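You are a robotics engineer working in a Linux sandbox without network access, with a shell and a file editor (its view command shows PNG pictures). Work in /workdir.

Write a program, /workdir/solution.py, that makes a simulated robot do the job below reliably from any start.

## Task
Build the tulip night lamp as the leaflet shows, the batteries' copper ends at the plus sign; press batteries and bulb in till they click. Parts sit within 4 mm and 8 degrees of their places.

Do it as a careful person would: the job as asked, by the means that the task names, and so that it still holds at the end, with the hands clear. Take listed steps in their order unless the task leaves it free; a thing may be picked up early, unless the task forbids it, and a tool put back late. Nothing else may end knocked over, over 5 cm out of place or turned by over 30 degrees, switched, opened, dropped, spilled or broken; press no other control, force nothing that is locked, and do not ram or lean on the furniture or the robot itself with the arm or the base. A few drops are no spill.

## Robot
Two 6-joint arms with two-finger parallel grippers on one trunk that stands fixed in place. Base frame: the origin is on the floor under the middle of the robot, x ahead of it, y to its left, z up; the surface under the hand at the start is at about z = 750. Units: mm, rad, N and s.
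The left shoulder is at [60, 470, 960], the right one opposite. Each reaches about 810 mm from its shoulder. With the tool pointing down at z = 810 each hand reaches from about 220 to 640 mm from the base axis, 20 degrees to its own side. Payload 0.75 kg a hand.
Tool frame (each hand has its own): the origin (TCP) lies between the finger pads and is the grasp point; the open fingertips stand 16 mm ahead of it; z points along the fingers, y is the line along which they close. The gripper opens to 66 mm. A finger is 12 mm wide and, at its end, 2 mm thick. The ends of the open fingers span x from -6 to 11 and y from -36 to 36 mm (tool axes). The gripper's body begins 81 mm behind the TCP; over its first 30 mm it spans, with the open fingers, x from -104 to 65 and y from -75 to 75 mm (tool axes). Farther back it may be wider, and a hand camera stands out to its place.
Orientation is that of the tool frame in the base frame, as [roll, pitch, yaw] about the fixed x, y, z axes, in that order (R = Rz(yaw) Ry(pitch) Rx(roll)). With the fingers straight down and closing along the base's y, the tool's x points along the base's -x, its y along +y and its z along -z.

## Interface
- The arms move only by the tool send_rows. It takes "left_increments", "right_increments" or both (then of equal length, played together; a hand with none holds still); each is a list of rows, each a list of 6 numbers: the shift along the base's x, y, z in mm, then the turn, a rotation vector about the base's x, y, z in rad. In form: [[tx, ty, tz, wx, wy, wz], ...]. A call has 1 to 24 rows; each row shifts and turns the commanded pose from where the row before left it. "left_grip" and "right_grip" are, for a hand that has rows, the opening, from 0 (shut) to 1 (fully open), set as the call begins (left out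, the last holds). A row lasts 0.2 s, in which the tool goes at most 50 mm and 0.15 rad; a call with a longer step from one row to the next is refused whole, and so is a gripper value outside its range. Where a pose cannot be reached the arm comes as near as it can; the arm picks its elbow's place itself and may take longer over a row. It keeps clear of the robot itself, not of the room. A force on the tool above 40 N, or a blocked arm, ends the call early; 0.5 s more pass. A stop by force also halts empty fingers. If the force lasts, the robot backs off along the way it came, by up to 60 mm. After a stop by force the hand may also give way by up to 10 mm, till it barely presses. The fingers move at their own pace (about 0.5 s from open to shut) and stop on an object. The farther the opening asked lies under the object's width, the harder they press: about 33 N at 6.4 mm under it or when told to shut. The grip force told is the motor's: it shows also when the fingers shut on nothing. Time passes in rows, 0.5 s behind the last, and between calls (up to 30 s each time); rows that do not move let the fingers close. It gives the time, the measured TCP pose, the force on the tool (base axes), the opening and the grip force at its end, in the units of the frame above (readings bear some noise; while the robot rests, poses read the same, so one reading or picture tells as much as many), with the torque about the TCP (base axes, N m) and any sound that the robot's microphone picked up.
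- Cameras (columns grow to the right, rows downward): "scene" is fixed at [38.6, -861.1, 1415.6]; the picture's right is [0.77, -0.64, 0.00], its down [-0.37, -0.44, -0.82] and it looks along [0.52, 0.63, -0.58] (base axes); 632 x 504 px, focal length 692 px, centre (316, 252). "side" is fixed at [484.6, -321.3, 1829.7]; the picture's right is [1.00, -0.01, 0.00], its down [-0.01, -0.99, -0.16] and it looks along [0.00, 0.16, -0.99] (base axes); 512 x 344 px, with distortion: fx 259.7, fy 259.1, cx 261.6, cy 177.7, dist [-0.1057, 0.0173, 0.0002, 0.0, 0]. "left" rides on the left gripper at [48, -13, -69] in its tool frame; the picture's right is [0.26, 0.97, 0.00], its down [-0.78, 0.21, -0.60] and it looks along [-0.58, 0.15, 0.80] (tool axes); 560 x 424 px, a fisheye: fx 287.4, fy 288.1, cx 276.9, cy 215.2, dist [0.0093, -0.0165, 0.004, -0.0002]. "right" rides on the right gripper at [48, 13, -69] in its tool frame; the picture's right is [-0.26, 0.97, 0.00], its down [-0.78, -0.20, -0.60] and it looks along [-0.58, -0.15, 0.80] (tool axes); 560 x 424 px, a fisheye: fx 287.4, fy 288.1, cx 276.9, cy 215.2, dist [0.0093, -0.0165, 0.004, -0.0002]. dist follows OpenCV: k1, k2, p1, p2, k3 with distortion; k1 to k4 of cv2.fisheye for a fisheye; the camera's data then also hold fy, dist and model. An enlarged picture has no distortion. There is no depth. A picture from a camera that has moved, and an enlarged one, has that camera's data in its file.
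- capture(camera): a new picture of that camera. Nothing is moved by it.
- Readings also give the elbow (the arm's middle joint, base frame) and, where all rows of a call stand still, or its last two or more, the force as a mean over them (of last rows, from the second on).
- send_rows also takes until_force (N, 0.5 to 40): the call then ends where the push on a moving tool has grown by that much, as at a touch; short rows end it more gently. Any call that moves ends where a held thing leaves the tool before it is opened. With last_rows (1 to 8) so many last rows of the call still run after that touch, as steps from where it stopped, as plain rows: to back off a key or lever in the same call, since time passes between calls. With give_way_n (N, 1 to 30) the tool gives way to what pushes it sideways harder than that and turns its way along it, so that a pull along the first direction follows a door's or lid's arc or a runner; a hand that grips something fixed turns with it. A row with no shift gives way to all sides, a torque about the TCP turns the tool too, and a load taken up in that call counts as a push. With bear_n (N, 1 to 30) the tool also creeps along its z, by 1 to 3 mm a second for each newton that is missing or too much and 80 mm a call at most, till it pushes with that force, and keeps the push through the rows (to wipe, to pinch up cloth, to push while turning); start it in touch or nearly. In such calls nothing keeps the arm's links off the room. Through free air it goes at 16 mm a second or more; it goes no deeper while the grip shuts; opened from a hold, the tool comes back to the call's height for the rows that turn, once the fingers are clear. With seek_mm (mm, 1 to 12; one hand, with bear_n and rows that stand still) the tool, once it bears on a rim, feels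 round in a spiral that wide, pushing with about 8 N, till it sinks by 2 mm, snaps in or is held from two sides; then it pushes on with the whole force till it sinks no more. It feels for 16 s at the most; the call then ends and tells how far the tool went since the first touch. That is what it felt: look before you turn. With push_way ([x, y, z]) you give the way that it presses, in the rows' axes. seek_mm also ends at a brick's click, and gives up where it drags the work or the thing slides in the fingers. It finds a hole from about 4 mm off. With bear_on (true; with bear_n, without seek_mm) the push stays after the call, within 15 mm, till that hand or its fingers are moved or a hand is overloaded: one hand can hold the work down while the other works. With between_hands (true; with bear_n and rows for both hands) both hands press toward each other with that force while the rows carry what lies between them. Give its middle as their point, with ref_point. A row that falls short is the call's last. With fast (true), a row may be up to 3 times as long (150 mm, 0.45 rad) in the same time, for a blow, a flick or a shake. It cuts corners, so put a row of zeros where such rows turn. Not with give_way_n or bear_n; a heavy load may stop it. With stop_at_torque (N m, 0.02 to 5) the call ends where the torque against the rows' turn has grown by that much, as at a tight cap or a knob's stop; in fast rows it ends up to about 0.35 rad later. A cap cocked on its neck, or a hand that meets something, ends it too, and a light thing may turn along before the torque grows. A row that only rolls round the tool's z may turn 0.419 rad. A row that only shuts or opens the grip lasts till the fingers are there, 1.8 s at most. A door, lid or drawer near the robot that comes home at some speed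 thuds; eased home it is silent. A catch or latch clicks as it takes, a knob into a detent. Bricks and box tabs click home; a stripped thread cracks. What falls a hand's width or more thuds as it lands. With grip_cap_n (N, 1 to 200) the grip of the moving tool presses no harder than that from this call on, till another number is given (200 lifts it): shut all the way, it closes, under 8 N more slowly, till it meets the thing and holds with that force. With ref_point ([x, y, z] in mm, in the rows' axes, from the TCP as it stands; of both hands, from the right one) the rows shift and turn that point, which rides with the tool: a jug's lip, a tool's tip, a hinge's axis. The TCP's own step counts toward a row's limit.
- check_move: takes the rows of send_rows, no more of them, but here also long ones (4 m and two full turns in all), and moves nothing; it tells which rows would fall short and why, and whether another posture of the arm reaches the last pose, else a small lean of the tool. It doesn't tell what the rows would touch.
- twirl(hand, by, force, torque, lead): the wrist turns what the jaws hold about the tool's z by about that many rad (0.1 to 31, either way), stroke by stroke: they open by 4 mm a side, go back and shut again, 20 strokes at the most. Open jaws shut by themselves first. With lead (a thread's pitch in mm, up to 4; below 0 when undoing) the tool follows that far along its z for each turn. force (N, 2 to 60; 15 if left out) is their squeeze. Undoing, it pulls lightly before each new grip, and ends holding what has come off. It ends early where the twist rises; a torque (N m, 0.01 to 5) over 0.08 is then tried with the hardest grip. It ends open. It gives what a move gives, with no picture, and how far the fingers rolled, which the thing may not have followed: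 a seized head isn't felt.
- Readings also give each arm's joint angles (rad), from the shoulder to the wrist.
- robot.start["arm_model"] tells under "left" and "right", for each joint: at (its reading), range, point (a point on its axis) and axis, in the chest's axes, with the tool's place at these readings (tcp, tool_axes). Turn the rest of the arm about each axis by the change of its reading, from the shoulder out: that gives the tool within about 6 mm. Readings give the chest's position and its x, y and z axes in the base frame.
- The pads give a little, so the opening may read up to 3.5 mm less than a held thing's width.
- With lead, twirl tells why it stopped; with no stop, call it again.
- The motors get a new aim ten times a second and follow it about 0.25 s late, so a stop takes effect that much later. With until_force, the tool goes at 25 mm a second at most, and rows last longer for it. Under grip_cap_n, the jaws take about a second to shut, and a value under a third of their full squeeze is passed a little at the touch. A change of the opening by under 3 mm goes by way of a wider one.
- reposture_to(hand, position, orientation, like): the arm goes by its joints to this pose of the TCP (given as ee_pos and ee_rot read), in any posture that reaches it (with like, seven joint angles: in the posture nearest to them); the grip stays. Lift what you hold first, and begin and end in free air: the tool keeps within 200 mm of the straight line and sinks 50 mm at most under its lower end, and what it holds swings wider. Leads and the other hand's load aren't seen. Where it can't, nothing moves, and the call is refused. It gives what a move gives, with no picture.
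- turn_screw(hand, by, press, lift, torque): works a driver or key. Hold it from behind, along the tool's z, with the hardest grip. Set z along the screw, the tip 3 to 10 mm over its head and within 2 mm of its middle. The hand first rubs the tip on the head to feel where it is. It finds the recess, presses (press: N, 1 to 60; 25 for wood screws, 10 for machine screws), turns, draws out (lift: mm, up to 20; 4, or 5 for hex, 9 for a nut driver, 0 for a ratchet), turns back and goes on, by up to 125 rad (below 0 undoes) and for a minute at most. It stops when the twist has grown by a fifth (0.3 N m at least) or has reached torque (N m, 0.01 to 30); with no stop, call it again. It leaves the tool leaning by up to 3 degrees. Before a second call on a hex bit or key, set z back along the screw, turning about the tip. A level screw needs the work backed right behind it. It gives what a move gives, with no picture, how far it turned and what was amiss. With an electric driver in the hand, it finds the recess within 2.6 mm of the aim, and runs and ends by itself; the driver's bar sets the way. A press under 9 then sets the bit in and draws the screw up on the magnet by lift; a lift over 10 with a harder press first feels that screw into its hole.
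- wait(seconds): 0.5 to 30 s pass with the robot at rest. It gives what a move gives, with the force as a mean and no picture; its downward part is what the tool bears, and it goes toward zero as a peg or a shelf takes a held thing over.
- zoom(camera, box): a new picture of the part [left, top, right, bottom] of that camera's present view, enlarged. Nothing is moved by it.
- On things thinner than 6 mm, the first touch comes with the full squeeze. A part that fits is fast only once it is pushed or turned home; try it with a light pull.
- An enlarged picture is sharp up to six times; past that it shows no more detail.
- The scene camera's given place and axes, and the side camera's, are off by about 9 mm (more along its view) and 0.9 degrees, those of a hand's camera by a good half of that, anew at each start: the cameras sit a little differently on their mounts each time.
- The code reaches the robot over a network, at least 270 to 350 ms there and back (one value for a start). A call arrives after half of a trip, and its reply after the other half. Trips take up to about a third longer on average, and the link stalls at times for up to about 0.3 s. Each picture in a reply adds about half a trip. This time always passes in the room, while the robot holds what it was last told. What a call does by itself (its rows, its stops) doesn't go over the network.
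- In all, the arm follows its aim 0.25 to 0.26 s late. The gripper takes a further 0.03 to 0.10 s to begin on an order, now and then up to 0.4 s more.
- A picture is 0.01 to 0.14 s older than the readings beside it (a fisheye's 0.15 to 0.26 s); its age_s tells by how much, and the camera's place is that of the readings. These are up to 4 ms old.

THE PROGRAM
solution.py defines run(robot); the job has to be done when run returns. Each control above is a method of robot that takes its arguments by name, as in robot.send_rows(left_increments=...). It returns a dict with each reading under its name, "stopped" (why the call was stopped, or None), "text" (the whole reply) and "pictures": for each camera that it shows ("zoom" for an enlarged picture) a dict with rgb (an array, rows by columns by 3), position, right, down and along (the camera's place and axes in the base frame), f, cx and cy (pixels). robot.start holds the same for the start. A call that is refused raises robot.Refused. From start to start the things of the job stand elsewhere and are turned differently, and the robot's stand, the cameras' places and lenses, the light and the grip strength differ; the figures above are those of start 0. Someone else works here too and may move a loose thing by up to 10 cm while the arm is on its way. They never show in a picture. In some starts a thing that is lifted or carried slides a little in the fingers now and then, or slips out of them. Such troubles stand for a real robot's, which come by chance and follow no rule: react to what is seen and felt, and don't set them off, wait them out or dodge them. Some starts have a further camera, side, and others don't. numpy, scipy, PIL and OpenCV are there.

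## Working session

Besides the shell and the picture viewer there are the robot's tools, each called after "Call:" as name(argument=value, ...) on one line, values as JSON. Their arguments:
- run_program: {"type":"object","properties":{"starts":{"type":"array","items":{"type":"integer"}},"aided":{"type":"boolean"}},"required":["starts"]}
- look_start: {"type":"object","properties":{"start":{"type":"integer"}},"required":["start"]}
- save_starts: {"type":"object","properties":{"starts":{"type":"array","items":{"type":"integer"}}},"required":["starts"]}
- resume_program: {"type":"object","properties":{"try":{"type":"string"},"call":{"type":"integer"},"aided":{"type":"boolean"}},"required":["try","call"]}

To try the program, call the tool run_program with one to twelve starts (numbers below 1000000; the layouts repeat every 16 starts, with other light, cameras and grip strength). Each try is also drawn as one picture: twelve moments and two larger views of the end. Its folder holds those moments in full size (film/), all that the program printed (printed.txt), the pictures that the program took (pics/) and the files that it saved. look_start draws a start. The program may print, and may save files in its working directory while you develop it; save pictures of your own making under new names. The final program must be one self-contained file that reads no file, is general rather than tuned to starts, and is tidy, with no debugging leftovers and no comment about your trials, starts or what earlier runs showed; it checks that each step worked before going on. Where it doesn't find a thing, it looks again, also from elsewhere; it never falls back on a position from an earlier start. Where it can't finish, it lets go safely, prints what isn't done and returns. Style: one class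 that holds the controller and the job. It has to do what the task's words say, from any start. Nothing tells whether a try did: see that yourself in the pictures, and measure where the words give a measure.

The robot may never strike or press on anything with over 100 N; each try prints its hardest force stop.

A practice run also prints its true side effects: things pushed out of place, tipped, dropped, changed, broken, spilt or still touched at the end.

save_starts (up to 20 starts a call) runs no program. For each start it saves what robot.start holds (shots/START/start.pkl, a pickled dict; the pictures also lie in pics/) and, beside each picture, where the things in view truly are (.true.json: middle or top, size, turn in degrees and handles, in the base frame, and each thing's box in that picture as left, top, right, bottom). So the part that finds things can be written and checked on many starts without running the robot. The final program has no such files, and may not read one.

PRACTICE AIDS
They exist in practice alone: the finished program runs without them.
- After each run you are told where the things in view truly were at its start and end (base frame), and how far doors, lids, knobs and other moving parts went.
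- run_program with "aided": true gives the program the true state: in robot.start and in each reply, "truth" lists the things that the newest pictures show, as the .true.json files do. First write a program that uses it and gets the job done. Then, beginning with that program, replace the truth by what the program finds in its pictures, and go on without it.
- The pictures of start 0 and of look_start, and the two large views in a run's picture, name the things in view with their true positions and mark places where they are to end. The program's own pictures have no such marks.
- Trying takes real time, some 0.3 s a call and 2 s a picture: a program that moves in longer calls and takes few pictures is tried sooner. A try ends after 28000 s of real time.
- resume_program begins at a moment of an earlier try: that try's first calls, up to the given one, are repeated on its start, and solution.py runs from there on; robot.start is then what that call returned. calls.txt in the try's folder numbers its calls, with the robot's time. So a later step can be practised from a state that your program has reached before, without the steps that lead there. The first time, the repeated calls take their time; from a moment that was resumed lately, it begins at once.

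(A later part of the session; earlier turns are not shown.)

```bash
cd /workdir && cat src/c_parts.py src/d_vision.py
```

```text
# ---------------------------------------------------------------- the things on the table

ROUND = 36
PLUS = (35.3, 2.6, 10.7)
RACK = np.array([(x, 41, 8) for x in (-75, 0, 75)])
DECK_HOLES = [rot(Z * a) @ X * 20.1 for a in np.radians([90, 210, 330])]


def solid(pieces, step=2., fuzz=0., turns=1, sign=None, rests=(), marks=(), headings=1):
    """A shape, and what tells it in a picture.

    step spaces the points of its outline and fuzz tells how ragged its pink edges are. It looks the same after
    each of so many turns about z. sign is the colour, radius and place of its most telling patch, rests are
    the ways it can lie on the table, each with the number of headings to try, and marks are coloured points
    that tell which of so many headings it has.
    """
    skin = []
    for part in pieces:
        sides = zip(part.corners, np.roll(part.corners, -1, 0))
        a, b = np.vstack([part.corners] + [spread(start, end, 15) for start, end in sides]).T
        if part.kind == 'lathe':
            skin += [apply(part.T @ turn, np.c_[a, 0 * a, b]) for turn in spins(12)]
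        else:
            skin += [apply(part.T, np.c_[a, b, 0 * a + z]) for z in (0, part.height)]
    skin = np.vstack(skin)
    hull = skin[ConvexHull(skin).vertices]
    skin = skin[np.unique(np.round(skin / 8), axis=0, return_index=True)[1]]
    middle = (hull.min(0) + hull.max(0)) / 2
    return Record(pieces=pieces, step=step, fuzz=fuzz, turns=turns, sign=sign, rests=rests, marks=marks,
                  headings=headings, skin=skin, hull=hull, middle=middle, squash=np.eye(3),
                  radius=norm(hull - middle, axis=1).max())


def squashed(shape, way, share):
    """The shape pressed together along a direction, to a share of its width."""
    return Record(**{**vars(shape), 'squash': np.eye(3) - (1 - share) * np.outer(way, way)})


def standing(height, headings):
    return pose(p=Z * height), headings


def lying(height, rise):
    return pose(frame([np.cos(rise), 0, np.sin(rise)], Z), Z * height), 24


def foot_wall(colour):
    rim = [(66, 2.5), (66, 40.8), (64, 43), (58.9, 43), (56.9, 41.4)]
    inside = [(56.9, 30), (52.5, 30), (52.5, 10.7), (0, 10.7), (0, 0), (63.5, 0)]
    return lathe([(r, z, colour) for r, z in rim] + [(r, z, None) for r, z in inside])


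def foot_shape():
    pieces = [foot_wall('wood')]
    for y in (-21, 21):
        pieces.append(box((-26.1, y - 3.9, 10.7), (26.1, y + 3.9, 12.2), 'black'))
        for end in (-1, 1):
            pieces.append(box((26.1 * end, y - 7.2, 10.7), (28.9 * end, y + 7.2, 23.4), 'black'))
            pieces += [box((17.3 * end, y + 7.8 * side, 10.7), (22.7 * end, y + 9.9 * side, 20.9), 'black')
                       for side in (-1, 1)]
    arm = np.array([(5.4, -2), (5.4, 2), (2, 2)])
    plus = np.vstack([arm @ rot(Z * k * np.pi / 2)[:2, :2].T for k in range(4)]) + PLUS[:2]
    strips = [(x, y, 12.2) for x in (-12, -4, 4, 12) for y in (-21, 21)]
    return solid(pieces + [prism(plus, 'red', .2, pose(p=Z * 10.7))], sign=('wood', 60, Z * 30),
                 rests=[standing(0, 1)], marks=[('black', strips), ('red', [PLUS] * 8)], headings=120)


def closed_foot_shape():
    """The foot once the deck hides its inside; its wood looks pale through the dome."""
    return solid([foot_wall('pale')], turns=ROUND, sign=('wood', 60, Z * 30), rests=[standing(0, 1)])


def board_shape():
    pegs = [box((x - 3, y - 2, 8), (x + 3, y + 2, 14), None) for x in (-91, -51, -17, 23) for y in (-41, -59)]
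    pieces = [box((-120, -85, 0), (120, 85, 8), 'wood', False), box((-87, 29, 8), (87, 53, 28), 'wood'),
              box((73, -62, 8), (97, -38, 22), 'wood'), box((67, -10, 8), (83, 6, 16), None)]
    return solid(pieces + pegs, 4., sign=('wood', 95, Z * 8), rests=[standing(0, 24)],
                 marks=[('pink', [hole + 91 * Z for hole in RACK])], headings=2)


def leaflet_shape():
    slope = pose(frame([-.84, 0, .55], -Y))
    hem = piece('prism', [(-140, 0, 'white'), (140, 0, 'white'), (140, 120, None), (-140, 120, 'white')], slope, .5)
    return solid([hem, prism([(2, 0), (243, 0), (243, 352), (232, 352)], None, 280, pose(rot(X * np.pi / 2), Y * 140))], 6.)


def deck_shape():
    body = lathe([(2.2, 0, None), (56.1, 0, 'green'), (56.1, 4, 'green'), (27.8, 4, 'green'), (27.8, 24, 'green'),
                  (27, 24, None), (26, 24, None), (26, 17, None), (14, 17, None), (14, 24, None), (13, 24, 'green'),
                  (7.2, 24, 'gold'), (4.5, 24, 'green'), (2.2, 20.7, 'hole')])
    bush = [(2.2, 17, None), (6, 17, None), (6, 24, None), (4.3, 24, 'green'), (2.2, 20.7, 'hole')]
    return solid([body] + [lathe(bush, pose(p=hole)) for hole in DECK_HOLES], turns=3, sign=('green', 50, Z * 10),
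                 rests=[standing(4, 1)], marks=[('hole', [hole + Z * 21.5 for hole in DECK_HOLES])], headings=40)


def battery_shape():
    return solid([lathe([(0, -25, 'teal'), (6.7, -25, 'teal'), (7.05, -24.6, 'teal'), (7.05, 9.1, 'copper'),
                         (7.05, 23.2, 'copper'), (6.7, 23.6, 'any'), (0, 23.6, None)])],
                 1., turns=ROUND, sign=('teal', 10, Z * -8), rests=[lying(10, 0)])


def bulb_shape():
    return solid([lathe([(0, 0, 'gold'), (.9, 0, 'gold'), (2.05, 2, 'gold'), (2.05, 14.1, 'white'),
                         (6.45, 14.1, 'white'), (6.45, 25.9, 'white'), (5.9, 25.9, 'cream'), (8, 31.5, 'cream'),
                         (8, 40.4, 'cream'), (5, 45.2, 'cream'), (0, 45.2, None)])],
                 1., turns=ROUND, sign=('cream', 8, Z * 35), rests=[lying(8, .09)])


def tulip_shape():
    head = [(3.9, 75), (8.8, 80), (11.3, 85), (12.4, 91), (11.2, 97), (9.8, 102), (8.2, 105)]
    stem = [(0, 0), (.6, 0), (1.95, 2.5), (1.95, 69)]
    return solid([lathe([(r, z, 'stem') for r, z in stem] + [(r, z, 'pink') for r, z in head] + [(0, 105, None)])],
                 1., 1.2, ROUND, sign=('pink', 13, Z * 91), rests=[standing(7, 1), lying(4, .11)])


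def dome_shape():
    crown = [(55.5 * np.cos(a), 85.5 + 55.5 * np.sin(a), 'glass') for a in np.linspace(0, 1.08, 6)]
    return solid([lathe([(0, 0, None), (55.5, 0, 'glass')] + crown + [(15, 138.9, None), (0, 138.9, None)]),
                  lathe([(0, 139, 'wood'), (15, 139, 'wood'), (15, 142.7, 'wood'), (7.9, 142.7, 'wood'),
                         (7.9, 165.1, 'wood'), (5.8, 168, 'wood'), (0, 168, None)])],
                 turns=ROUND, sign=('knob', 13, Z * 150), rests=[(pose(rot(Y * .08), Z * 7), 8)])


def ring_shape():
    a = np.arange(16) * np.pi / 8
    loops = [prism(np.c_[x + 10.65 * np.cos(a), 9 + 7.5 * np.sin(a)], 'pink', 12.05,
                   pose(rot(X * np.pi / 2), Y * -11.65)) for x in (-11.8, 11.8)]
    tube = lathe([(8.75, 0, 'pink'), (13.55, 0, 'pink'), (13.55, 14, 'pink'), (8.75, 14, 'pink')], merges=True)
    return solid([tube] + loops, 1., sign=('pink', 20, (0, -8, 10)), rests=[standing(4, 24)])


SHAPES = {'foot': foot_shape(), 'lamp': closed_foot_shape(), 'board': board_shape(), 'deck': deck_shape(),
          'battery': battery_shape(), 'bulb': bulb_shape(), 'tulip': tulip_shape(), 'dome': dome_shape(),
          'ring': ring_shape(), 'leaflet': leaflet_shape(),
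          'stand': solid([box((-300, -560, 0), (190, 560, 835), None)]),
          'unseen': solid([box((620, -500, 0), (900, 500, 1150), None)])}

# ---------------------------------------------------------------- pictures


def ramp(x, zero, one):
    return np.clip((x - zero) / (one - zero), 0, 1)


def band(x, a, b, c, d):
    return ramp(x, a, b) * ramp(x, d, c)


COLOURS = {
    'wood': lambda h, s, v: band(h, 14, 22, 42, 52) * ramp(s, .22, .36) * ramp(v, .08, .16),
    'pale': lambda h, s, v: band(h, 8, 18, 44, 56) * ramp(s, .07, .17) * ramp(v, .08, .16),
    'knob': lambda h, s, v: band(h, 14, 22, 40, 48) * ramp(s, .26, .55) * ramp(v, .12, .25),
    'black': lambda h, s, v: ramp(s + v, .8, .58),
    'red': lambda h, s, v: band(h, -20, -10, 8, 16) * ramp(s, .45, .6) * ramp(v, .12, .2),
    'green': lambda h, s, v: band(h, 75, 90, 130, 145) * ramp(s, .2, .32) * ramp(v, .05, .1),
    'stem': lambda h, s, v: band(h, 112, 128, 165, 178) * ramp(s, .2, .35) * ramp(v, .04, .09),
    'hole': lambda h, s, v: 1 - v,
    'teal': lambda h, s, v: band(h, 162, 174, 198, 210) * ramp(s, .22, .38) * ramp(v, .06, .12),
    'copper': lambda h, s, v: band(h, 0, 8, 23, 29) * ramp(s, .42, .58) * ramp(v, .12, .22),
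    'pink': lambda h, s, v: band(h, -48, -38, -14, -4) * ramp(s, .18, .3) * ramp(v, .1, .2),
    'gold': lambda h, s, v: band(h, 28, 36, 62, 75) * ramp(s, .22, .4) * ramp(v, .12, .22),
    'cream': lambda h, s, v: band(h, 36, 43, 65, 85) * band(s, .05, .12, .4, .55) * ramp(v, .25, .42),
    'white': lambda h, s, v: ramp(s, .2, .1) * ramp(v, .25, .42),
    'glass': lambda h, s, v: np.sqrt(v * (1 - s)),
    'any': lambda h, s, v: .6 + 0 * v,
}


def member(colour, rgb):
    """How well each pixel fits a colour's name, from 0 to 1."""
    h, s, v = cv2.split(cv2.cvtColor(rgb.astype(np.float32) / 255, cv2.COLOR_RGB2HSV))
    return COLOURS[colour](np.where(h > 270, h - 360, h), s, v).astype(np.float32)


def colour_gains(rgb):
    """The gains that take the cast out of a camera's greys."""
    pixels = cv2.GaussianBlur(rgb.astype(np.float32), (0, 0), 2).reshape(-1, 3)
    greys = pixels[(np.ptp(pixels, axis=1) < .2 * pixels.max(1)) & (pixels.max(1) > 25)]
    return np.median(greys.mean(1, keepdims=True) / greys, 0) * np.float32([1, 1.01, .99])


def tint(view, colour, blur):
    """Where a view shows a colour, blurred by so many pixels."""
    key = colour, round(max(.6, blur), 1)
    if key not in view.tints:
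        view.tints[key] = cv2.GaussianBlur(member(colour, view.tone) * (1 - view.mask), (0, 0), key[1])
    return view.tints[key]


def lens_of(picture):
    return Record(f=np.array([picture['f'], picture.get('fy', picture['f'])]),
                  centre=np.array([picture['cx'], picture['cy']]),
                  k=np.array(picture['dist']) if picture.get('model') == 'fisheye' else None)


def camera_of(picture):
    u, _, vt = np.linalg.svd(np.array([picture[axis] for axis in ('right', 'down', 'along')]).T)
    return pose(u @ vt, picture['position'])


def bend(k, t):
    return t * (1 + t ** 2 * (k[0] + t ** 2 * (k[1] + t ** 2 * (k[2] + t ** 2 * k[3]))))


def project(lens, points):
    """Pixels of points given in the camera's axes."""
    flat, depth = points[..., :2], points[..., 2:]
    if lens.k is None:
        return flat / np.maximum(depth, 1e-3) * lens.f + lens.centre
    r = norm(flat, axis=-1, keepdims=True) + 1e-9
    return flat / r * bend(lens.k, np.arctan2(r, depth)) * lens.f + lens.centre


def pixels_of(view, points):
    return project(view.lens, apply(inv(view.T), points))


def rays_of(view, pixels):
    """Directions of sight, in the base frame."""
    flat = (np.asarray(pixels, float) - view.lens.centre) / view.lens.f
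    r = norm(flat, axis=-1, keepdims=True) + 1e-9
    t = np.arctan(r) if view.lens.k is None else r - (bend(view.lens.k, r) - r)
    return np.concatenate([flat / r * np.sin(t), np.cos(t)], -1) @ view.T[:3, :3].T


def sample(image, pixels, outside=None):
    at = np.asarray(pixels, np.float32)
    border = dict(borderMode=cv2.BORDER_REPLICATE) if outside is None else dict(borderValue=outside)
    return cv2.remap(image, at[..., 0], at[..., 1], cv2.INTER_LINEAR, **border)


def covered(view, pixels):
    """Whether pixels lie outside the picture or behind the fingers."""
    return sample(view.mask, pixels, 1.) > .3


# ---------------------------------------------------------------- fitting a shape to pictures

FINEST = .7
SHEEN = 1.8
FEWEST = 10
ALIKE = 8


def find_edges(view, shape, T, reach, others):
    """For each point of the shape's outline, the likeliest edge within reach pixels across it."""
    seen = inv(view.T) @ T
    points, tangents, ways, colours = outline(shape, inv(seen)[:3, 3], [(s, inv(T) @ P) for s, P in others])
    pixels = project(view.lens, apply(seen, points))
    keep = ~covered(view, pixels[None])[0] if len(points) else np.zeros(0, bool)
    if keep.sum() < 8:
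        return None
    points, tangents, ways, colours, pixels = (a[keep] for a in (points, tangents, ways, colours, pixels))
    across = unit(project(view.lens, apply(seen, points + .05 * tangents)) - pixels)[:, ::-1] * (1, -1)
    across *= np.sign(((project(view.lens, apply(seen, points + .05 * ways)) - pixels) * across).sum(1))[:, None]
    sheen = int(2 * SHEEN / view.grain)
    offsets = np.arange(-int(2 * reach) - 7 - sheen, int(2 * reach) + 8) / 2
    tone = sample(view.tone, pixels[:, None] + across[:, None] * offsets[None, :, None])
    fits = np.zeros(tone.shape[:2], np.float32)
    for colour in set(colours):
        fits[colours == colour] = member(colour, tone[colours == colour])
    inside = np.maximum(fits, .45 * np.maximum.accumulate(fits, 1))
    tone, fits, inside, offsets = tone[:, sheen:], fits[:, sheen:], inside[:, sheen:], offsets[sheen:]
    slope = norm(tone[:, 7:-3] - tone[:, 3:-7], axis=2)
    worth = (slope / (slope + 12) * inside[:, :-10] * (1 - .7 * fits[:, 10:]))[:, 1:-1]
    worth *= (slope[:, 1:-1] >= slope[:, :-2]) & (slope[:, 1:-1] > slope[:, 2:])
    offsets = offsets[6:-6]
    best, row = np.argmax(worth * np.exp(-.7 * (offsets / reach) ** 2), 1), np.arange(len(points))
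    a, b, c = (slope[row, best + i] for i in range(3))
    offset = offsets[best] + np.clip(.25 * (a - c) / np.minimum(a - 2 * b + c, -1e-6), -.25, .25)
    return Record(points=points, across=across, colours=colours, worth=worth[row, best],
                  targets=pixels + across * offset[:, None])


def misfit(view, edges, T):
    """The edges' distances from the outline, and how these change with the shape's pose."""
    seen = inv(view.T) @ T
    pixels = project(view.lens, apply(seen, edges.points))
    moved = project(view.lens, apply(seen, edges.points + .01 * np.eye(3)[:, None]))
    G = ((moved - pixels) * edges.across).sum(2).T / .01
    return ((edges.targets - pixels) * edges.across).sum(1), np.hstack([G, np.cross(edges.points, G)])


def coarser(view, point, grain):
    """The view with pixels no finer than grain mm at the point; its own grain is told."""
    own = norm(point - view.T[:3, 3]) / view.lens.f[0]
    k = min(1., own / grain)
    tone, mask = (cv2.resize(image, None, fx=k, fy=k, interpolation=cv2.INTER_AREA)
                  for image in (view.tone, view.mask))
    lens = Record(f=view.lens.f * k, centre=(view.lens.centre + .5) * k - .5, k=view.lens.k)
    return Record(lens=lens, T=view.T, tone=tone, mask=mask, tints={}, grain=own / k)


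def fit(views, shape, T, error, spreads, others=(), pivot=np.eye(4)):
    """The shape's pose, as the first view has it, that best explains the edges in all the views.

    It is drawn toward the pose T, which is up to error mm off and is trusted to the six spreads along and about
    the axes of a pivot in its own frame. Each further camera may be a little off, and each view may swell or
    shrink the outline.
    """
    plays = [1e-3] + [1. if view.arm is views[0].arm else 3. for view in views[1:]]
    spreads = np.concatenate([spreads] + [[play, play, play, .5, .5] for play in plays])
    start, own = T, np.zeros((len(views), 5))
    trust = block_diag(pivot[:3, :3].T, pivot[:3, :3].T, np.eye(own.size))
    trust[:3, 3:6] = np.cross(pivot[:3, 3], pivot[:3, :3].T)
    trust /= spreads[:, None]
    for reach in [error, *np.geomspace(error, FINEST, 2 + int(1.6 * np.log(error / FINEST))), FINEST]:
        scaled = [coarser(view, apply(T, shape.middle), reach / 4) for view in views]
        found = [find_edges(view, shape, shifted(T, slip), max(2.5, (reach + shape.fuzz) / view.grain), others)
                 for view, slip in zip(scaled, own[:, :3])]
        for width in (2.5, 1.5, 1.):
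            off = inv(start) @ T
            rates = [trust @ block_diag(off[:3, :3], off[:3, :3], np.eye(own.size))]
            misses = [-np.r_[untwist(inv(pivot) @ off @ pivot), own.ravel()] / spreads]
            for i, (view, edges) in enumerate(zip(scaled, found)):
                if edges is None:
                    continue
                r, J = misfit(view, edges, shifted(T, own[i, :3]))
                fuzzy = (edges.colours == 'pink') & (shape.fuzz > 0)
                blur = np.hypot(1, fuzzy * shape.fuzz / view.grain)
                edges.good = (abs(r) < np.maximum(1.3 * blur, .45 / view.grain)) & (edges.worth > .07)
                swell = np.c_[~fuzzy, fuzzy] * blur[:, None]
                r -= swell @ own[i, 3:]
                weight = np.sqrt(np.minimum(3 * edges.worth, 1) / ALIKE) / (1 + (r / width / blur) ** 2) / blur
                rate = np.c_[J, np.kron(np.eye(len(views))[i], np.c_[J[:, :3] @ T[:3, :3].T, swell])]
                rates.append(rate * weight[:, None])
                misses.append(r * weight)
            rates = np.vstack(rates)
            doubt = inv(rates.T @ rates)
            step = doubt @ rates.T @ np.concatenate(misses)
            T, own = T @ twist(step[:6]), own + step[6:].reshape(-1, 5)
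    good, colours = (found[0].good, found[0].colours) if found[0] else np.zeros((2, 0))
    hits, counts = np.array([(good[colours == c].sum(), (colours == c).sum()) for c in set(colours)] or [(0, 0)]).T
    weakest = ((hits + FEWEST) / (counts + FEWEST)).min()
    return Record(T=T, view=views[0], share=hits.sum() / (len(good) + FEWEST) * min(1, .55 + weakest), weakest=weakest,
                  even=np.mean(hits / (counts + FEWEST)), count=len(good), doubt=doubt[:6, :6], edges=found, slips=own[:, :3], scaled=scaled)


def likeness(view, shape, poses, width):
    """How well the shape's colours fill its outline, for many poses that look much alike."""
    seen = inv(view.T) @ np.asarray(poses)
    points, _, ways, colours = outline(shape, inv(seen[len(seen) // 2])[:3, 3])
    pick = slice(None, None, max(1, len(points) // 120))
    points, ways, colours = points[pick], ways[pick], colours[pick]
    total = np.zeros(len(seen))
    for colour, sign in product(set(colours) - {'any'}, (1, -1)):
        at = (points - sign * width * ways)[colours == colour]
        pixels = project(view.lens, np.einsum('kij,nj->kni', seen[:, :3, :3], at) + seen[:, None, :3, 3])
        total += sign * sample(tint(view, colour, width / 2 / view.grain), pixels, 0.).sum(1)
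    return total / max(1, len(points))


def search(view, shape, starts, error, count=1, turn=0.):
    """The few poses at which the shape's colours match best, each within error mm and a turn of one of the starts."""
    middle = apply(starts[0], shape.middle)
    steps, scaled, found = np.linspace(-error, error, 11), coarser(view, middle, error / 16), []
    shifts = np.array(list(product(steps, steps, steps[2::3]))) @ frame(middle - view.T[:3, 3]).T
    for T in starts:
        poses = np.tile(T, (len(shifts), 1, 1))
        poses[:, :3, 3] += shifts
        scores = likeness(scaled, shape, poses, min(error / 4, 2.5 * shape.step))
        found.append((scores.max(), poses[scores.argmax()]))
    best = [T for _, T in sorted(found, key=lambda item: -item[0])[:count]]
    if error < 9:
        return best
    turns = {-2 * turn / 3, 0, 2 * turn / 3}
    return [search(view, shape, [swung(T, apply(T, shape.middle), Z * a) for a in turns], error / 3, 1, turn / 3)[0]
            for T in best]


def turn_to_marks(view, shape, T):
    """The pose turned about its axis if that clearly brings the shape's marks onto their colours."""
    poses = T @ np.array(spins(shape.headings, 2 * np.pi / shape.turns))
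    scaled, total = coarser(view, T[:3, 3], .5), 0
    for colour, points in shape.marks:
        pixels = pixels_of(scaled, np.array([apply(P, points) for P in poses]))
        total += sample(tint(scaled, colour, 1.5 / scaled.grain), pixels, 0.).sum(1)
    total[0] += .1 + .25 * np.ptp(total)
    return poses[np.argmax(total)]


def onto_stem_end(view, T, pinch, others):
    """A held tulip's pose, swung about the pinch till its tip is where the view shows the stem to end."""
    eye, heights = view.T[:3, 3], np.arange(-60, 36, .5)
    line, across = apply(T, heights[:, None] * Z), unit(np.cross(T[:3, 2], eye - pinch))
    pixels = pixels_of(view, np.array([line + across * side for side in (-3.2, -.4, 0, .4, 3.2)]))
    tone, unseen = sample(view.tone, pixels), covered(view, pixels).any(0)
    middle = tone[1:4].mean(0, keepdims=True)
    contrast = norm(tone[[0, 4]] - middle, axis=2).min(0)
    end = np.argmin(np.cumsum(member('stem', middle)[0] * contrast / (contrast + 8) * ~unseen - .2))
    best = min((swung(T, pinch, across * a) for a in np.arange(-120, 121) * .003),
               key=lambda P: angle(P[:3, 3] - eye, line[end] - eye))
    sight = spread(best[:3, 3], eye, 3)[1:]
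    hidden = any(distance(part, apply(inv(P), sight)).min() < 1.5 for shape, P in others for part in opaque(shape))
    return T if hidden or heights[end] > 33 or unseen[max(0, end - 3)] and heights[end] > 0 else best


def patches(view, colour, radius, level):
    """Places at a level where the view shows a patch of that colour and about that size, best first."""
    cell = max(2.5, radius / 8)
    xs, ys = np.arange(170, 700, cell), np.arange(-330, 330, cell) + view.T[1, 3]
    grid = np.stack(np.broadcast_arrays(xs[:, None], ys[None], level), -1)
    image = sample(tint(view, colour, .6), pixels_of(view, grid), 0.)
    inside, around = (cv2.GaussianBlur(image, (0, 0), k * radius / cell) for k in (.6, 1.5))
    score = inside - around
    peaks = np.argwhere((score > .04) & (score == cv2.dilate(score, np.ones((int(2 * radius / cell),) * 2))))
    return [grid[i, j] for i, j in sorted(peaks, key=lambda peak: -score[tuple(peak)])]


def recognise(view, shape, starts, error, others, spreads):
    """The best fit of a shape from any of the starts, which differ in heading; its marks then set the heading.

    A lying part that fits badly is also tried as if it leant on something.
    """
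    results, turn = [], np.pi / len(starts) * (len(starts) > 1)
    for tilt in (0, .38, -.38) if abs(starts[0][2, 2]) < .7 else (0,):
        tilted = [swung(T, apply(T, shape.sign[2]), tilt * np.cross(T[:3, 2], Z)) for T in starts]
        results += [fit([view], shape, T, 3 + shape.radius / 20, spreads, others)
                    for T in search(view, shape, tilted, error, 3, turn)]
        best = max(results, key=lambda result: result.share)
        if best.share > .78:
            break
    return fit([view], shape, turn_to_marks(view, shape, best.T), 2, spreads, others) if shape.marks else best


def unexplained(view, point, colour, others):
    """Whether none of the others is in front of a point, and none of that colour behind it."""
    eye = view.T[:3, 3]
    line = np.linspace(eye, point + (point - eye) * (point[2] - TABLE) / (eye[2] - point[2]), 200)
    for shape, T in others:
        alike = shape.sign and shape.sign[0] == colour.replace('knob', 'wood')
        points = apply(inv(T), line if alike else line[line[:, 2] >= point[2] + 15])
        if any(distance(part, points).min(initial=9) < (6 if alike else 1) for part in opaque(shape)):
            return False
    return True
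```

```bash
cd /workdir && cat src/e_reach.py && sed -n 1,330p src/f_job.py
```

```text
# ---------------------------------------------------------------- the gripper and the room around it

OPEN = 66.
FINGER = [np.array([(x, y, z) for z, across, through in sections for x in across for y in through], float)
          for sections in ([(16, (-5, 10), (0, 2.5)), (-32, (-21, 20), (5.5, 24)), (-54, (-26, 22), (8, 25))],
                           [(-34, (0, 22), (5.5, 24)), (-42, (0, 28), (6, 25)), (-50, (0, 28), (7, 25)),
                            (-66, (-24, 21), (8, 25))])]


def blend(points, count):
    """Points along all straight lines between the given ones."""
    share = np.linspace(0, 1, count)[:, None, None, None]
    return (points[:, None] * share + points[None] * (1 - share)).reshape(-1, points.shape[1])


def finger_mask(lens, mount, gap, size):
    """The pixels of a hand's camera that its fingers or its lens's rim cover."""
    mask = np.ones(size, np.uint8)
    cv2.circle(mask, tuple(int(c) for c in lens.centre), 296, 0, -1)
    for corners, side in product(FINGER, (-1, 1)):
        pixels = project(lens, apply(inv(mount), blend((corners + Y * gap / 2) * (1, side, 1), 7)))
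        cv2.fillConvexPoly(mask, cv2.convexHull(np.round(pixels).astype(np.int32)), 1)
    return cv2.dilate(mask, np.ones((5, 5), np.uint8)).astype(np.float32)


@lru_cache
def gripper(hand, gap):
    """Balls (x, y, z, radius) that fill the gripper, in the tool's axes."""
    finger = []
    for back in (1, 4, 8, 13, 20, 30, 42, 58, 76):
        inner, outer = .117 * back, min(2.2 + .47 * back, 26)
        r = (outer - inner) / 2
        row = np.linspace(max(-5.5 - .29 * back, -25) + r, min(10.5 + .22 * back, 26) - r, 5 if back < 10 else 3)
        finger += [(x, gap / 2 + inner + r, 16 - back, r) for x in row]
    body = [(x, y, -92, 14) for x in (-10, 10) for y in range(-63, 64, 21)]
    body += [(x, y, z, 19) for x, z in ((-50, -116), (-72, -119), (-89, -109)) for y in (-10, 10)]
    body += [(x, 13 if hand == 'right' else -13, z, r) for x, z, r in ((51, -80, 16), (30, -87, 10))]
    body += [(-10, 0, -120, 32), (-6, 0, -160, 38), (0, 0, -200, 42)]
    return np.vstack([finger, np.array(finger) * (1, -1, 1, 1), body])


def arm_balls(shoulder, tools, balls):
    """For each tool pose, the tool's balls and those of the forearm, in the base frame."""
    q = inverse(shoulder, tools)
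    elbows = shoulder + Rotation.from_euler('ZY', q[:, :2]).apply(UPPER_ARM)
    forearm = np.linspace(tools[:, :3, 3] - HAND * tools[:, :3, 2], elbows, 6, axis=1)[:, 1:]
    centres = np.concatenate([balls[..., :3] @ tools[:, :3, :3].swapaxes(1, 2) + tools[:, None, :3, 3], forearm], 1)
    sizes = np.c_[np.broadcast_to(balls[..., 3], (len(q), balls.shape[-2])), np.full((len(q), 5), 42)]
    return np.dstack([centres, sizes])


def room(balls, things, floor=TABLE, enough=30.):
    """Each ball's gap to the floor and the things, as far as it is not more than enough."""
    centres, sizes = balls[..., :3].reshape(-1, 3), balls[..., 3].ravel()
    gaps = np.minimum(centres[:, 2] - sizes - floor, enough)
    for thing in things:
        hull = apply(thing.T, thing.shape.hull)
        close = np.flatnonzero(np.maximum(hull.min(0) - centres, centres - hull.max(0)).max(1) < gaps + sizes)
        local = apply(inv(thing.T), centres[close])
        for part in thing.shape.pieces if len(close) else []:
            near = norm(local - part.centre, axis=1) - part.radius < gaps[close] + sizes[close]
            gaps[close[near]] = np.minimum(gaps[close[near]], distance(part, local[near]) - sizes[close[near]])
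    return gaps.reshape(balls.shape[:-1])


def strain(shoulder, T, leeway=0.):
    """How awkward a tool pose is for an arm; infinite means out of reach, by more than the leeway in rad."""
    q = inverse(shoulder, T)
    stretch = norm(T[..., :3, 3] - HAND * T[..., :3, 2] - shoulder, axis=-1)
    spare = np.minimum(q - LOWEST, HIGHEST - q)
    cost = ((np.maximum(0, stretch - 555) / 25) ** 2 + 2 * (np.maximum(0, 1 - spare / .35) ** 2).sum(-1)
            + .1 * q[..., 3] ** 2 + .05 * q[..., 5] ** 2)
    return np.where((stretch > 595 + 100 * leeway) | (spare.min(-1) < -leeway), np.inf, cost)


def dead_band(shoulder, q):
    """How far each joint's aim runs ahead of it before it moves."""
    T, _, points = chain(shoulder, q)
    lever = np.hypot(*(points[3] + 80 * T[:3, 2] - shoulder)[:2])
    return np.array([3, 6 + lever / 52, 6.2, 3.8, 4, 2.6]) / 1000


def slant(shoulder, T):
    """A way down to a pose on which none of the three big joints rests: the joints' rates and the shift."""
    J = jacobian(shoulder, inverse(shoulder, T), T[:3, 3] - HAND * T[:3, 2])[:3, :3]
    levers = norm(J, axis=0)
    down = np.linalg.solve(J, -Z) * levers
    rates = np.where(down < -1e-6, -1, 1) * np.maximum(abs(down), .3) / levers
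    return rates, J @ rates


def sweep(shoulder, vias, step):
    """Joint angles through the vias, setting off and stopping gently, with at most step mm from one to the next."""
    path = []
    for a, b in zip(vias, vias[1:]):
        poses = [forward(shoulder, q) for q in np.linspace(a, b, 7)]
        length = 6 * max(norm(step_between(A, B) * [1, 1, 1, 260, 260, 260]) for A, B in zip(poses, poses[1:]))
        count = int(np.ceil(length / step)) + 2 if length > .1 else 0
        pace = np.minimum(np.minimum(np.arange(count), np.arange(count)[::-1]) + 1, 3)
        path += [a + (b - a) * share for share in np.cumsum(pace) / max(1, pace.sum())]
    return path


# ---------------------------------------------------------------- ways to hold the parts


def holds(width, point, depth, leans, openings=(12, 6), headings=(0,)):
    """Tool poses in a part's frame that pinch it at a point, so deep along the fingers.

    At a lean of 0 the fingers point down the part's axis; a positive lean lowers the camera. Each lean, in
    degrees, comes with its cost.
    """
    found = []
    for (lean, cost), (rank, opening), heading in product(leans.items(), enumerate(openings), headings):
        R = rot(Z * np.radians(heading)) @ rot(-Y * np.radians(lean)) @ DOWN
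        found.append(Record(T=pose(R, point - R @ (2.5, 0, depth)), point=point, width=width,
                            gap=min(OPEN, width + opening), cost=cost + 1.5 * rank))
    return found


def handling(ways, reach_in, entry, hover, mouth=0, stop=-2, push=0, within=1., squeeze=200, shut=0., give=6,
             soft=False, catch=0):
    """How a part is handled.

    The fingers go reach_in mm straight down around it. It is carried to its seat no lower than hover mm above it,
    begins to enclose other parts at the height mouth, goes straight down from the height entry and is aimed at
    the height stop. push is the most force its click may take, and it has to be within so many mm of the seat's
    axis. The fingers press with at most squeeze N and shut to a share of its width; the opening may then read
    give mm less than that width. A soft part is squashed. Within catch mm of its seat it is never drawn back.
    """
    return Record(holds=ways, reach_in=reach_in, entry=entry, hover=hover, mouth=mouth, stop=stop, push=push,
                  within=within, squeeze=squeeze, shut=shut, give=give, soft=soft, catch=catch)


def battery_holds():
    return [hold for tilt, depth in ((0, 11), (15, 12), (30, 13.5), (45, 15))
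            for hold in holds(14, Z * 0, depth, {lean + way * tilt: (tilt / 25) ** 2
                                                 for lean in (-90, 90) for way in (-1, 1)})]


def ring_holds():
    """The ring is pinched across its tube, beside the bow, or less well across tube and bow."""
    return [hold for tilt, depth, cost in ((0, 9, 0), (15, 10.5, .2), (30, 12.5, 2))
            for width, y, headings, extra in ((26, 2.5, (90, 270), 0), (34, -4.5, (0, 180), 2.5))
            for hold in holds(width, np.array([0, y, 8]), depth, {-tilt: 1.5 * cost + extra, tilt: cost + extra},
                              (13, 7), headings)]


STRADDLES = holds(16, Z * 15, 16, {0: 0, 12: .5, 24: 1.5}, (4,), range(0, 360, 20))
BULB_LEANS = {45: 1, 55: 0, 65: .2, 75: 1, 90: 1.5, 110: 1, 130: 2, -45: 4, -60: 3, -75: 2.5, -90: 1.5, -110: 1, -130: 2}
TULIP_LEANS = {0: .6, 15: .1, 25: 0, 33: .1, 40: .5, 48: 2.5, 57: 4, 70: 6}
HANDLING = {
    'battery': handling(battery_holds(), 14, 14, 45, push=30, within=.6),
    'deck': handling(holds(55.6, Z * 16, 10, {0: .3, 12: 0, 24: .5, 36: 2}, (11,), range(0, 120, 15)), 18, 16, 40),
    'bulb': handling(holds(16, Z * 35, 12.5, BULB_LEANS), 14, 17, 42, push=30),
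    'tulip': handling(holds(25, Z * 91, 7, TULIP_LEANS, (11, 5)), 26, 26, 134, mouth=110,
                      squeeze=12, give=17, soft=True),
    'dome': handling(holds(15.8, Z * 157, 7, {0: 1, 12: .3, 22: 0, 32: .4, 42: 1.5}, (20,)), 22, 12, 138,
                     mouth=114, within=1.2),
    'ring': handling(ring_holds(), 16, 28, 52, stop=2, within=.7, shut=.93, soft=True, catch=19),
}

# ---------------------------------------------------------------- the job

ERROR_SPREADS = np.array([.012, .012, .012, .05, .05, .05, 4, 4, 4, .01, .01, .01, 5, 5, 1.5])
STOCK = {'tulip': 3, 'deck': 1, 'dome': 1, 'battery': 2, 'bulb': 1, 'ring': 1}
LOOKOUTS = {'left': (260, 70), 'right': (-520, -330, -140)}
LEAFLET_PLACES = [shifted(spin(yaw), (x, y, TABLE))
                  for x, y, yaw in product(range(760, 470, -10), range(-360, 361, 20), (-.2, -.1, 0, .1, .2))]
SURE, FAIR, GONE = .68, .55, .25
ON_TABLE = [4, 4, 3, .007, .007, .015]
LOOSE = [6, 6, 6, .1, .1, .15]
IN_HAND = [1.3, .8, 4, .04, .1, .04]


def new_thing(kind, T):
    return Record(kind=kind, shape=SHAPES[kind], T=T, seat=T, views=[], failures=[])


def middle_of(thing):
    return apply(thing.T, thing.shape.middle)


def grounded(shape, T):
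    """The pose shifted so that the shape's middle is over the origin and its lowest point level with it."""
    return shifted(T, -np.r_[apply(T, shape.middle)[:2], apply(T, shape.hull)[:, 2].min()])


def resting(shape):
    """The pose in which a part rests on a bare, level surface at the origin."""
    rest = shape.rests[-1][0]
    return grounded(shape, np.eye(4) if rest[2, 2] > .9 else rest)


def slipped(stopped):
    return 'left the tool' in str(stopped)


def misplacement(shape, T, seat):
    """How far, in mm and degrees, a part at T is from a seat."""
    off = inv(seat) @ T
    turn = 0 if shape.turns == ROUND else abs(wrap(yaw_of(off), 2 * np.pi / shape.turns))
    return norm(off[:3, 3]), np.degrees(max(angle(off[:3, 2], Z), turn))


class LampBuilder:
    """Moves the arms, keeps track of the things on the table and builds the lamp."""

    def __init__(self, robot):
        self.robot = robot
        self.arms = [Record(name=hand, shoulder=SHOULDERS[hand], slack=np.zeros(6), error=np.zeros(15), load=None,
                            lag=np.zeros(6), parked=False) for hand in ('right', 'left')]
        self.things = [new_thing('stand', np.eye(4)), new_thing('unseen', np.eye(4))]
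        self.lamp, self.sightings, self.discord, self.clicked = [], [], 0, False
        self.floor = 945.
        self.random = np.random.default_rng(0)
        self.read(robot.start)
        for arm, other in zip(self.arms, self.arms[::-1]):
            picture = robot.start['pictures'][arm.name]
            arm.other, arm.lens, arm.size = other, lens_of(picture), picture['rgb'].shape[:2]
            arm.mount, arm.gains = inv(self.tool(arm)) @ camera_of(picture), colour_gains(picture['rgb'])

    # ------------------------------------------------------------ moving

    def read(self, reply):
        self.reply = reply
        self.clicked |= any(sound in str(reply.get('heard')) for sound in ('click', 'snap'))
        for arm in self.arms:
            arm.q, arm.gap = joints_read(arm.name, reply), reply[arm.name + '_finger_gap']
            arm.push, arm.squeeze = reply[arm.name + '_force'][2], reply[arm.name + '_grip_force']

    def joints(self, arm):
        return arm.q + arm.error[:6]

    def tool(self, arm):
        return forward(arm.shoulder, self.joints(arm))

    def mount(self, arm):
        return arm.mount @ twist(arm.error[6:12])

    def send(self, arm, rows, gap=None, **options):
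        """Plays rows on one arm, and sets its opening; gives the reason if they were stopped.

        The robot may report a lightly pinched part as gone while it is still held; the next look settles that.
        """
        if gap is not None:
            options[arm.name + '_grip'] = float(np.clip(gap / OPEN, 0, 1))
        arm.parked, start = False, self.tool(arm)
        for first in range(0, len(rows), 24):
            options[arm.name + '_increments'] = np.round(rows[first:first + 24], 5).tolist()
            self.read(self.robot.send_rows(**options))
            self.trace('send', arm, rows)
            stopped, options = self.reply['stopped'], {}
            if arm.load and (arm.gap < 3 or slipped(stopped) and not HANDLING[arm.load.kind].shut):
                self.lose(arm)
            if stopped:
                arm.slack, arm.lag = np.zeros((2, 6))
                return stopped
        arm.lag = arm.lag + np.sum(rows, 0) - step_between(start, self.tool(arm))
        return None

    def follow(self, arm, path, gap=None):
        """Runs through joint angles; each joint's aim leads by its dead band, so that it does not stick."""
        q, rows = self.joints(arm), []
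        aim = forward(arm.shoulder, q + arm.slack)
        for goal in path:
            moves = abs(goal - q) > 1.5e-3
            arm.slack = np.where(moves, np.sign(goal - q) * dead_band(arm.shoulder, goal), arm.slack)
            q, before = np.where(moves, goal, q), aim
            aim = forward(arm.shoulder, q + arm.slack)
            row = step_between(before, aim)
            count = int(max(norm(row[:3]) / 48, norm(row[3:]) / .145)) + 1
            rows += [row / count] * count
        stopped = self.send(arm, rows + [np.zeros(6)], gap)
        if slipped(stopped) and arm.load and path:
            return self.follow(arm, path[norm(path - self.joints(arm), axis=1).argmin() + 1:])
        return stopped

    def line(self, arm, poses, step=10.):
        """Joint angles that take the tool along straight lines through the poses."""
        path = []
        for start, goal in zip(poses, poses[1:]):
            count = int(norm(step_between(start, goal) * [1, 1, 1, 200, 200, 200]) / step) + 1
            path += [inverse(arm.shoulder, between(start, goal, k / count)) for k in range(1, count + 1)]
        return path

    def rise(self, arm, height):
        start = self.tool(arm)
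        return self.follow(arm, self.line(arm, [start, shifted(start, Z * height)]))

    def nudge(self, arm, shift):
        """Shifts the tool without turning it, which the arm does most finely."""
        count = int(norm(shift) / 6) + 1
        stopped = self.send(arm, [np.r_[shift / count, 0, 0, 0]] * count + [np.zeros(6)])
        return None if slipped(stopped) and arm.load else stopped

    def glide(self, arm, goal, point, within):
        """Comes down on a slant until a point that rides with the tool is over the place where the goal puts it.

        A joint that turns back sticks at first, so a goal that has been passed is flown at anew.
        """
        if strain(arm.shoulder, goal, .07) == np.inf:
            return False
        rates, way = slant(arm.shoulder, goal)
        for attempt in range(12):
            now, allowed = self.tool(arm), within * (1 + attempt / 8)
            shift = apply(goal, point) - apply(now, point)
            ahead = (inverse(arm.shoulder, shifted(now, shift - 1.5 * Z)) - self.joints(arm))[:3] / rates
            skewed = norm(step_between(now, goal)[3:]) > .026 + .003 * attempt
            if np.hypot(*shift[:2]) < allowed and -5 < shift[2] < 3 and not skewed:
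                return True
            if skewed or ahead.min() < -2 * within:
                poses = [now, shifted(goal, -np.clip(ahead.max(), 20, 30) * way), shifted(goal, -8 * way)]
                stopped = self.follow(arm, self.line(arm, poses, 7))
            else:
                short = np.clip(.35 * ahead.min(), 0, 4) if norm(shift) > 5 else 0
                stopped = self.nudge(arm, shift - way * short)
            if stopped or arm.push > 9:
                break
        return False

    def sink(self, arm, goal, point, step, force=5):
        """Goes straight down to the goal in steps; gives the height above it at which something held it up."""
        arm.lag, self.clicked = np.zeros(6), False
        left = whole = apply(goal, point) - apply(self.tool(arm), point)
        for _ in range(int(abs(whole[2]) / step) + 5):
            drop = -left[2] / np.ceil(max(-left[2], .1) / step)
            behind = .2 * min(0, whole[2] - left[2] + 30) - arm.lag[2]
            if drop < .7 or behind > (4 if arm.push > force else 13) or self.clicked:
                break
            stopped = self.nudge(arm, np.r_[np.clip(left[:2], -.25 * drop, .25 * drop), -drop])
            left = apply(goal, point) - apply(self.tool(arm), point)
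            if stopped:
                break
        return -left[2]

    def relax(self, arm):
        """Takes back the push that has built up since the tool began to sink."""
        if arm.lag[2] < -1.5:
            self.send(arm, [-arm.lag / 3] * 3)

    def balls(self, arm, gap=None):
        """Balls that fill the gripper, at its opening or the given one, and its load."""
        balls = gripper(arm.name, round(gap or arm.gap))
        if arm.load is None:
            return balls
        skin = apply(arm.held, arm.load.shape.skin)
        return np.vstack([balls, np.c_[skin, np.ones(len(skin))]])

    def besides(self, *things):
        """Everything that stands on the table but these."""
        skip = things + tuple(arm.load for arm in self.arms)
        return [thing for thing in self.things if all(thing is not other for other in skip)]

    def clearance(self, arm, tools, gap=None):
        """For each tool pose, the least gap between the arm with its load and everything else."""
        own = arm_balls(arm.shoulder, tools, self.balls(arm, gap))
        theirs = arm_balls(arm.other.shoulder, self.tool(arm.other)[None], self.balls(arm.other))[0]
        large, theirs = own[:, own[0, :, 3] > 8, None], theirs[theirs[:, 3] > 8]
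        apart = norm(large[..., :3] - theirs[:, :3], axis=3) - large[..., 3] - theirs[:, 3]
        return np.minimum(room(own, self.besides(), self.floor).min(1), apart.min((1, 2)) - 25)

    def raised(self, arm, T, level):
        """The tool's pose lifted to a level, and drawn in as far as that takes."""
        inward = unit((arm.shoulder - T[:3, 3]) * (1, 1, 0))
        poses = np.array([shifted(T, Z * max(0, level - T[2, 3]) + inward * back) for back in range(0, 200, 10)])
        return poses[np.argmax(strain(arm.shoulder, poses) < np.inf)]

    def unfold(self, arm):
        """Bends an elbow that is stretched past straight, which rows cannot do."""
        now = self.tool(arm)
        q = inverse(arm.shoulder, self.raised(arm, now, now[2, 3] + 20)) - arm.error[:6]
        goal = forward(SHOULDERS[arm.name], q)
        self.read(self.robot.reposture_to(hand=arm.name, position=goal[:3, 3].tolist(),
                                          orientation=Rotation.from_matrix(goal[:3, :3]).as_euler('xyz').tolist(),
                                          like=np.insert(q * JOINT_SIGNS[arm.name], 2, 0).tolist()))
        self.trace('unfolded', arm.q, q)
        arm.slack = np.zeros(6)

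    def travel(self, arm, goal, then=(), gap=None):
        """Goes to a pose through free air, by the lowest way that keeps clear, and then along a path."""
        if arm.q[2] < LOWEST[2]:
            self.unfold(arm)
        ends, routes = np.array([self.tool(arm), goal]), []
        at_ends = self.clearance(arm, ends, gap)
        for level in range(790, 1200, 25):
            vias = np.array([ends[0], self.raised(arm, ends[0], level), self.raised(arm, goal, level), goal])
            vias = np.clip(inverse(arm.shoulder, vias), LOWEST - .1, HIGHEST + .1)
            path = sweep(arm.shoulder, vias, 28 if arm.load else 40) + [vias[-1]]
            tools = np.array([forward(arm.shoulder, q) for q in path])
            away = norm(tools[:, None, :3, 3] - ends[:, :3, 3], axis=2)
            wanted = np.minimum(25, (at_ends - 2 + .15 * away).min(1))
            routes.append((min(0, (self.clearance(arm, tools, gap) - wanted).min()), -level, path))
            if routes[-1][0] == 0:
                break
        return self.follow(arm, max(routes)[2] + list(then), gap)

    def fly_in(self, arm, goal, height, gap=None):
        """Travels to a height over the goal and starts down the slant toward it."""
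        way = slant(arm.shoulder, goal)[1]
        poses = [shifted(goal, -24 * way + Z * max(0, height - 24)), shifted(goal, -24 * way), shifted(goal, -13 * way)]
        return self.travel(arm, poses[0], self.line(arm, poses, 14), gap)

    def park(self, arm):
        if not arm.parked:
            self.travel(arm, pose(DOWN, (290, arm.shoulder[1] * .92, 1075)))
            arm.parked = True

    # ------------------------------------------------------------ looking

    def look(self, arm, points=None, margin=0.):
        """A view from a hand's camera: the whole of it, or enlarged on some points and a margin around them."""
        view = Record(arm=arm, q=arm.q, lens=arm.lens, T=self.tool(arm) @ self.mount(arm), tints={},
                      mask=finger_mask(arm.lens, self.mount(arm), arm.gap, arm.size))
        if points is None:
            picture = self.robot.capture(camera=arm.name)['pictures'][arm.name]
        else:
            size = np.array(arm.size[::-1])
            pixels = np.clip(pixels_of(view, points), 0, size)
            spare = arm.lens.f[0] * margin / norm(points.mean(0) - view.T[:3, 3])
            half = np.clip(np.ptp(pixels, axis=0).max() / 2 + spare, 46, 180)
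            centre = np.clip((pixels.min(0) + pixels.max(0)) / 2, half, size - half)
            corners = [int(c) for c in np.r_[centre - half, centre + half]]
            picture = self.robot.zoom(camera=arm.name, box=corners)['pictures']['zoom']
            view.lens = lens_of(picture)
            grid = np.stack(np.meshgrid(*(np.arange(n) for n in picture['rgb'].shape[1::-1])), -1)
            view.mask = sample(view.mask, project(arm.lens, rays_of(view, grid) @ view.T[:3, :3]))
        view.tone = cv2.GaussianBlur(picture['rgb'] * arm.gains, (0, 0), .6)
        self.trace('look', view)
        return view

    def look_at(self, arm, things, margin):
        return self.look(arm, np.vstack([apply(thing.T, thing.shape.hull) for thing in things]), margin)

    def hiding(self, thing=None):
        """The shapes that may hide a thing."""
        for arm in self.arms:
            if arm.load:
                arm.load.T = self.tool(arm) @ arm.held
        return [(other.shape, other.T) for other in self.things
                if other is not thing and other.kind not in ('stand', 'unseen')]

    def vantages(self, arm, point, near, far, aside=0.):
        """Free postures from which the camera sees the point past the fingers, each with its strain and its ray."""
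        mount, found = self.mount(arm), []
        heading = np.arctan2(*(point - arm.shoulder)[1::-1])
        ranges = [(-2.6, 2.6), (-.5, 1.), (-.4, .4), (-aside, aside), (-.4 - aside / 4, -.35), (near, far)]
        for yaw, tilt, lean, across, down, reach in self.random.uniform(*np.transpose(ranges), (700, 6)):
            R = rot(Z * (heading + yaw)) @ rot([lean, -tilt, 0]) @ DOWN
            ray = R @ mount[:3, :3] @ unit(np.array([across, down, 1]))
            if ray[2] < -.5:
                found.append(Record(T=pose(R, point - reach * ray - R @ mount[:3, 3]), ray=ray, reach=reach))
        tools = np.array([v.T for v in found])
        for v, q, cost in zip(found, inverse(arm.shoulder, tools), strain(arm.shoulder, tools)):
            v.q, v.cost = q, cost
        return [v for v, gap in zip(found, self.clearance(arm, tools, OPEN)) if gap > 20 and v.cost < 4]

    def survey(self, arms):
        """Yields whole views of the table from above; each further round strays more from the usual lookouts."""
        for stray, arm in product((0, .5, 1), arms):
            self.park(arm.other)
            lookouts = sorted(LOOKOUTS[arm.name], key=lambda y: abs(y - self.tool(arm)[1, 3]))
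            for y, tilt in product(lookouts, (0, .3)):
                x, across, yaw = self.random.uniform(-1, 1, 3) * stray * (40, 80, .8)
                R = rot(Z * (.2 * np.arctan2(y - arm.shoulder[1], 240) + yaw)) @ rot(-Y * tilt) @ DOWN
                self.travel(arm, pose(R, (310 + 100 * tilt + x, y + across, 1075)), gap=4)
                yield self.look(arm)

    def detect(self, view, kind, thing=None):
        """Looks closely at the likeliest unexplained patches of a kind's colour; gives the first that is one."""
        shape, others = SHAPES[kind], self.hiding(thing)
        colour, radius, patch = shape.sign
        for rest, headings in shape.rests:
            offset = apply(rest, patch)
            places = [place for place in patches(view, colour, radius, TABLE + offset[2])
                      if unexplained(view, place, colour, others)]
            for place in places[:3]:
                starts = [pose(p=place) @ turn @ shifted(rest, -offset) for turn in spins(headings)]
                close = self.look(view.arm, np.vstack([apply(T, shape.hull) for T in starts]), 12)
                result = recognise(close, shape, starts, 12 + radius / 4, others, [8, 8, 8, .07, .07, .15])
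                self.trace('fit', 'detect', new_thing(kind, starts[0]), result)
                buried = kind in STOCK and apply(result.T, shape.hull)[:, 2].min() < TABLE - 14
                if result.share > SURE and not buried:
                    return result
        return None

    # ------------------------------------------------------------ calibration

    def camera(self, arm, q, error):
        return forward(SHOULDERS[arm.name] + error[12:], q + error[:6]) @ arm.mount @ twist(error[6:12])
```

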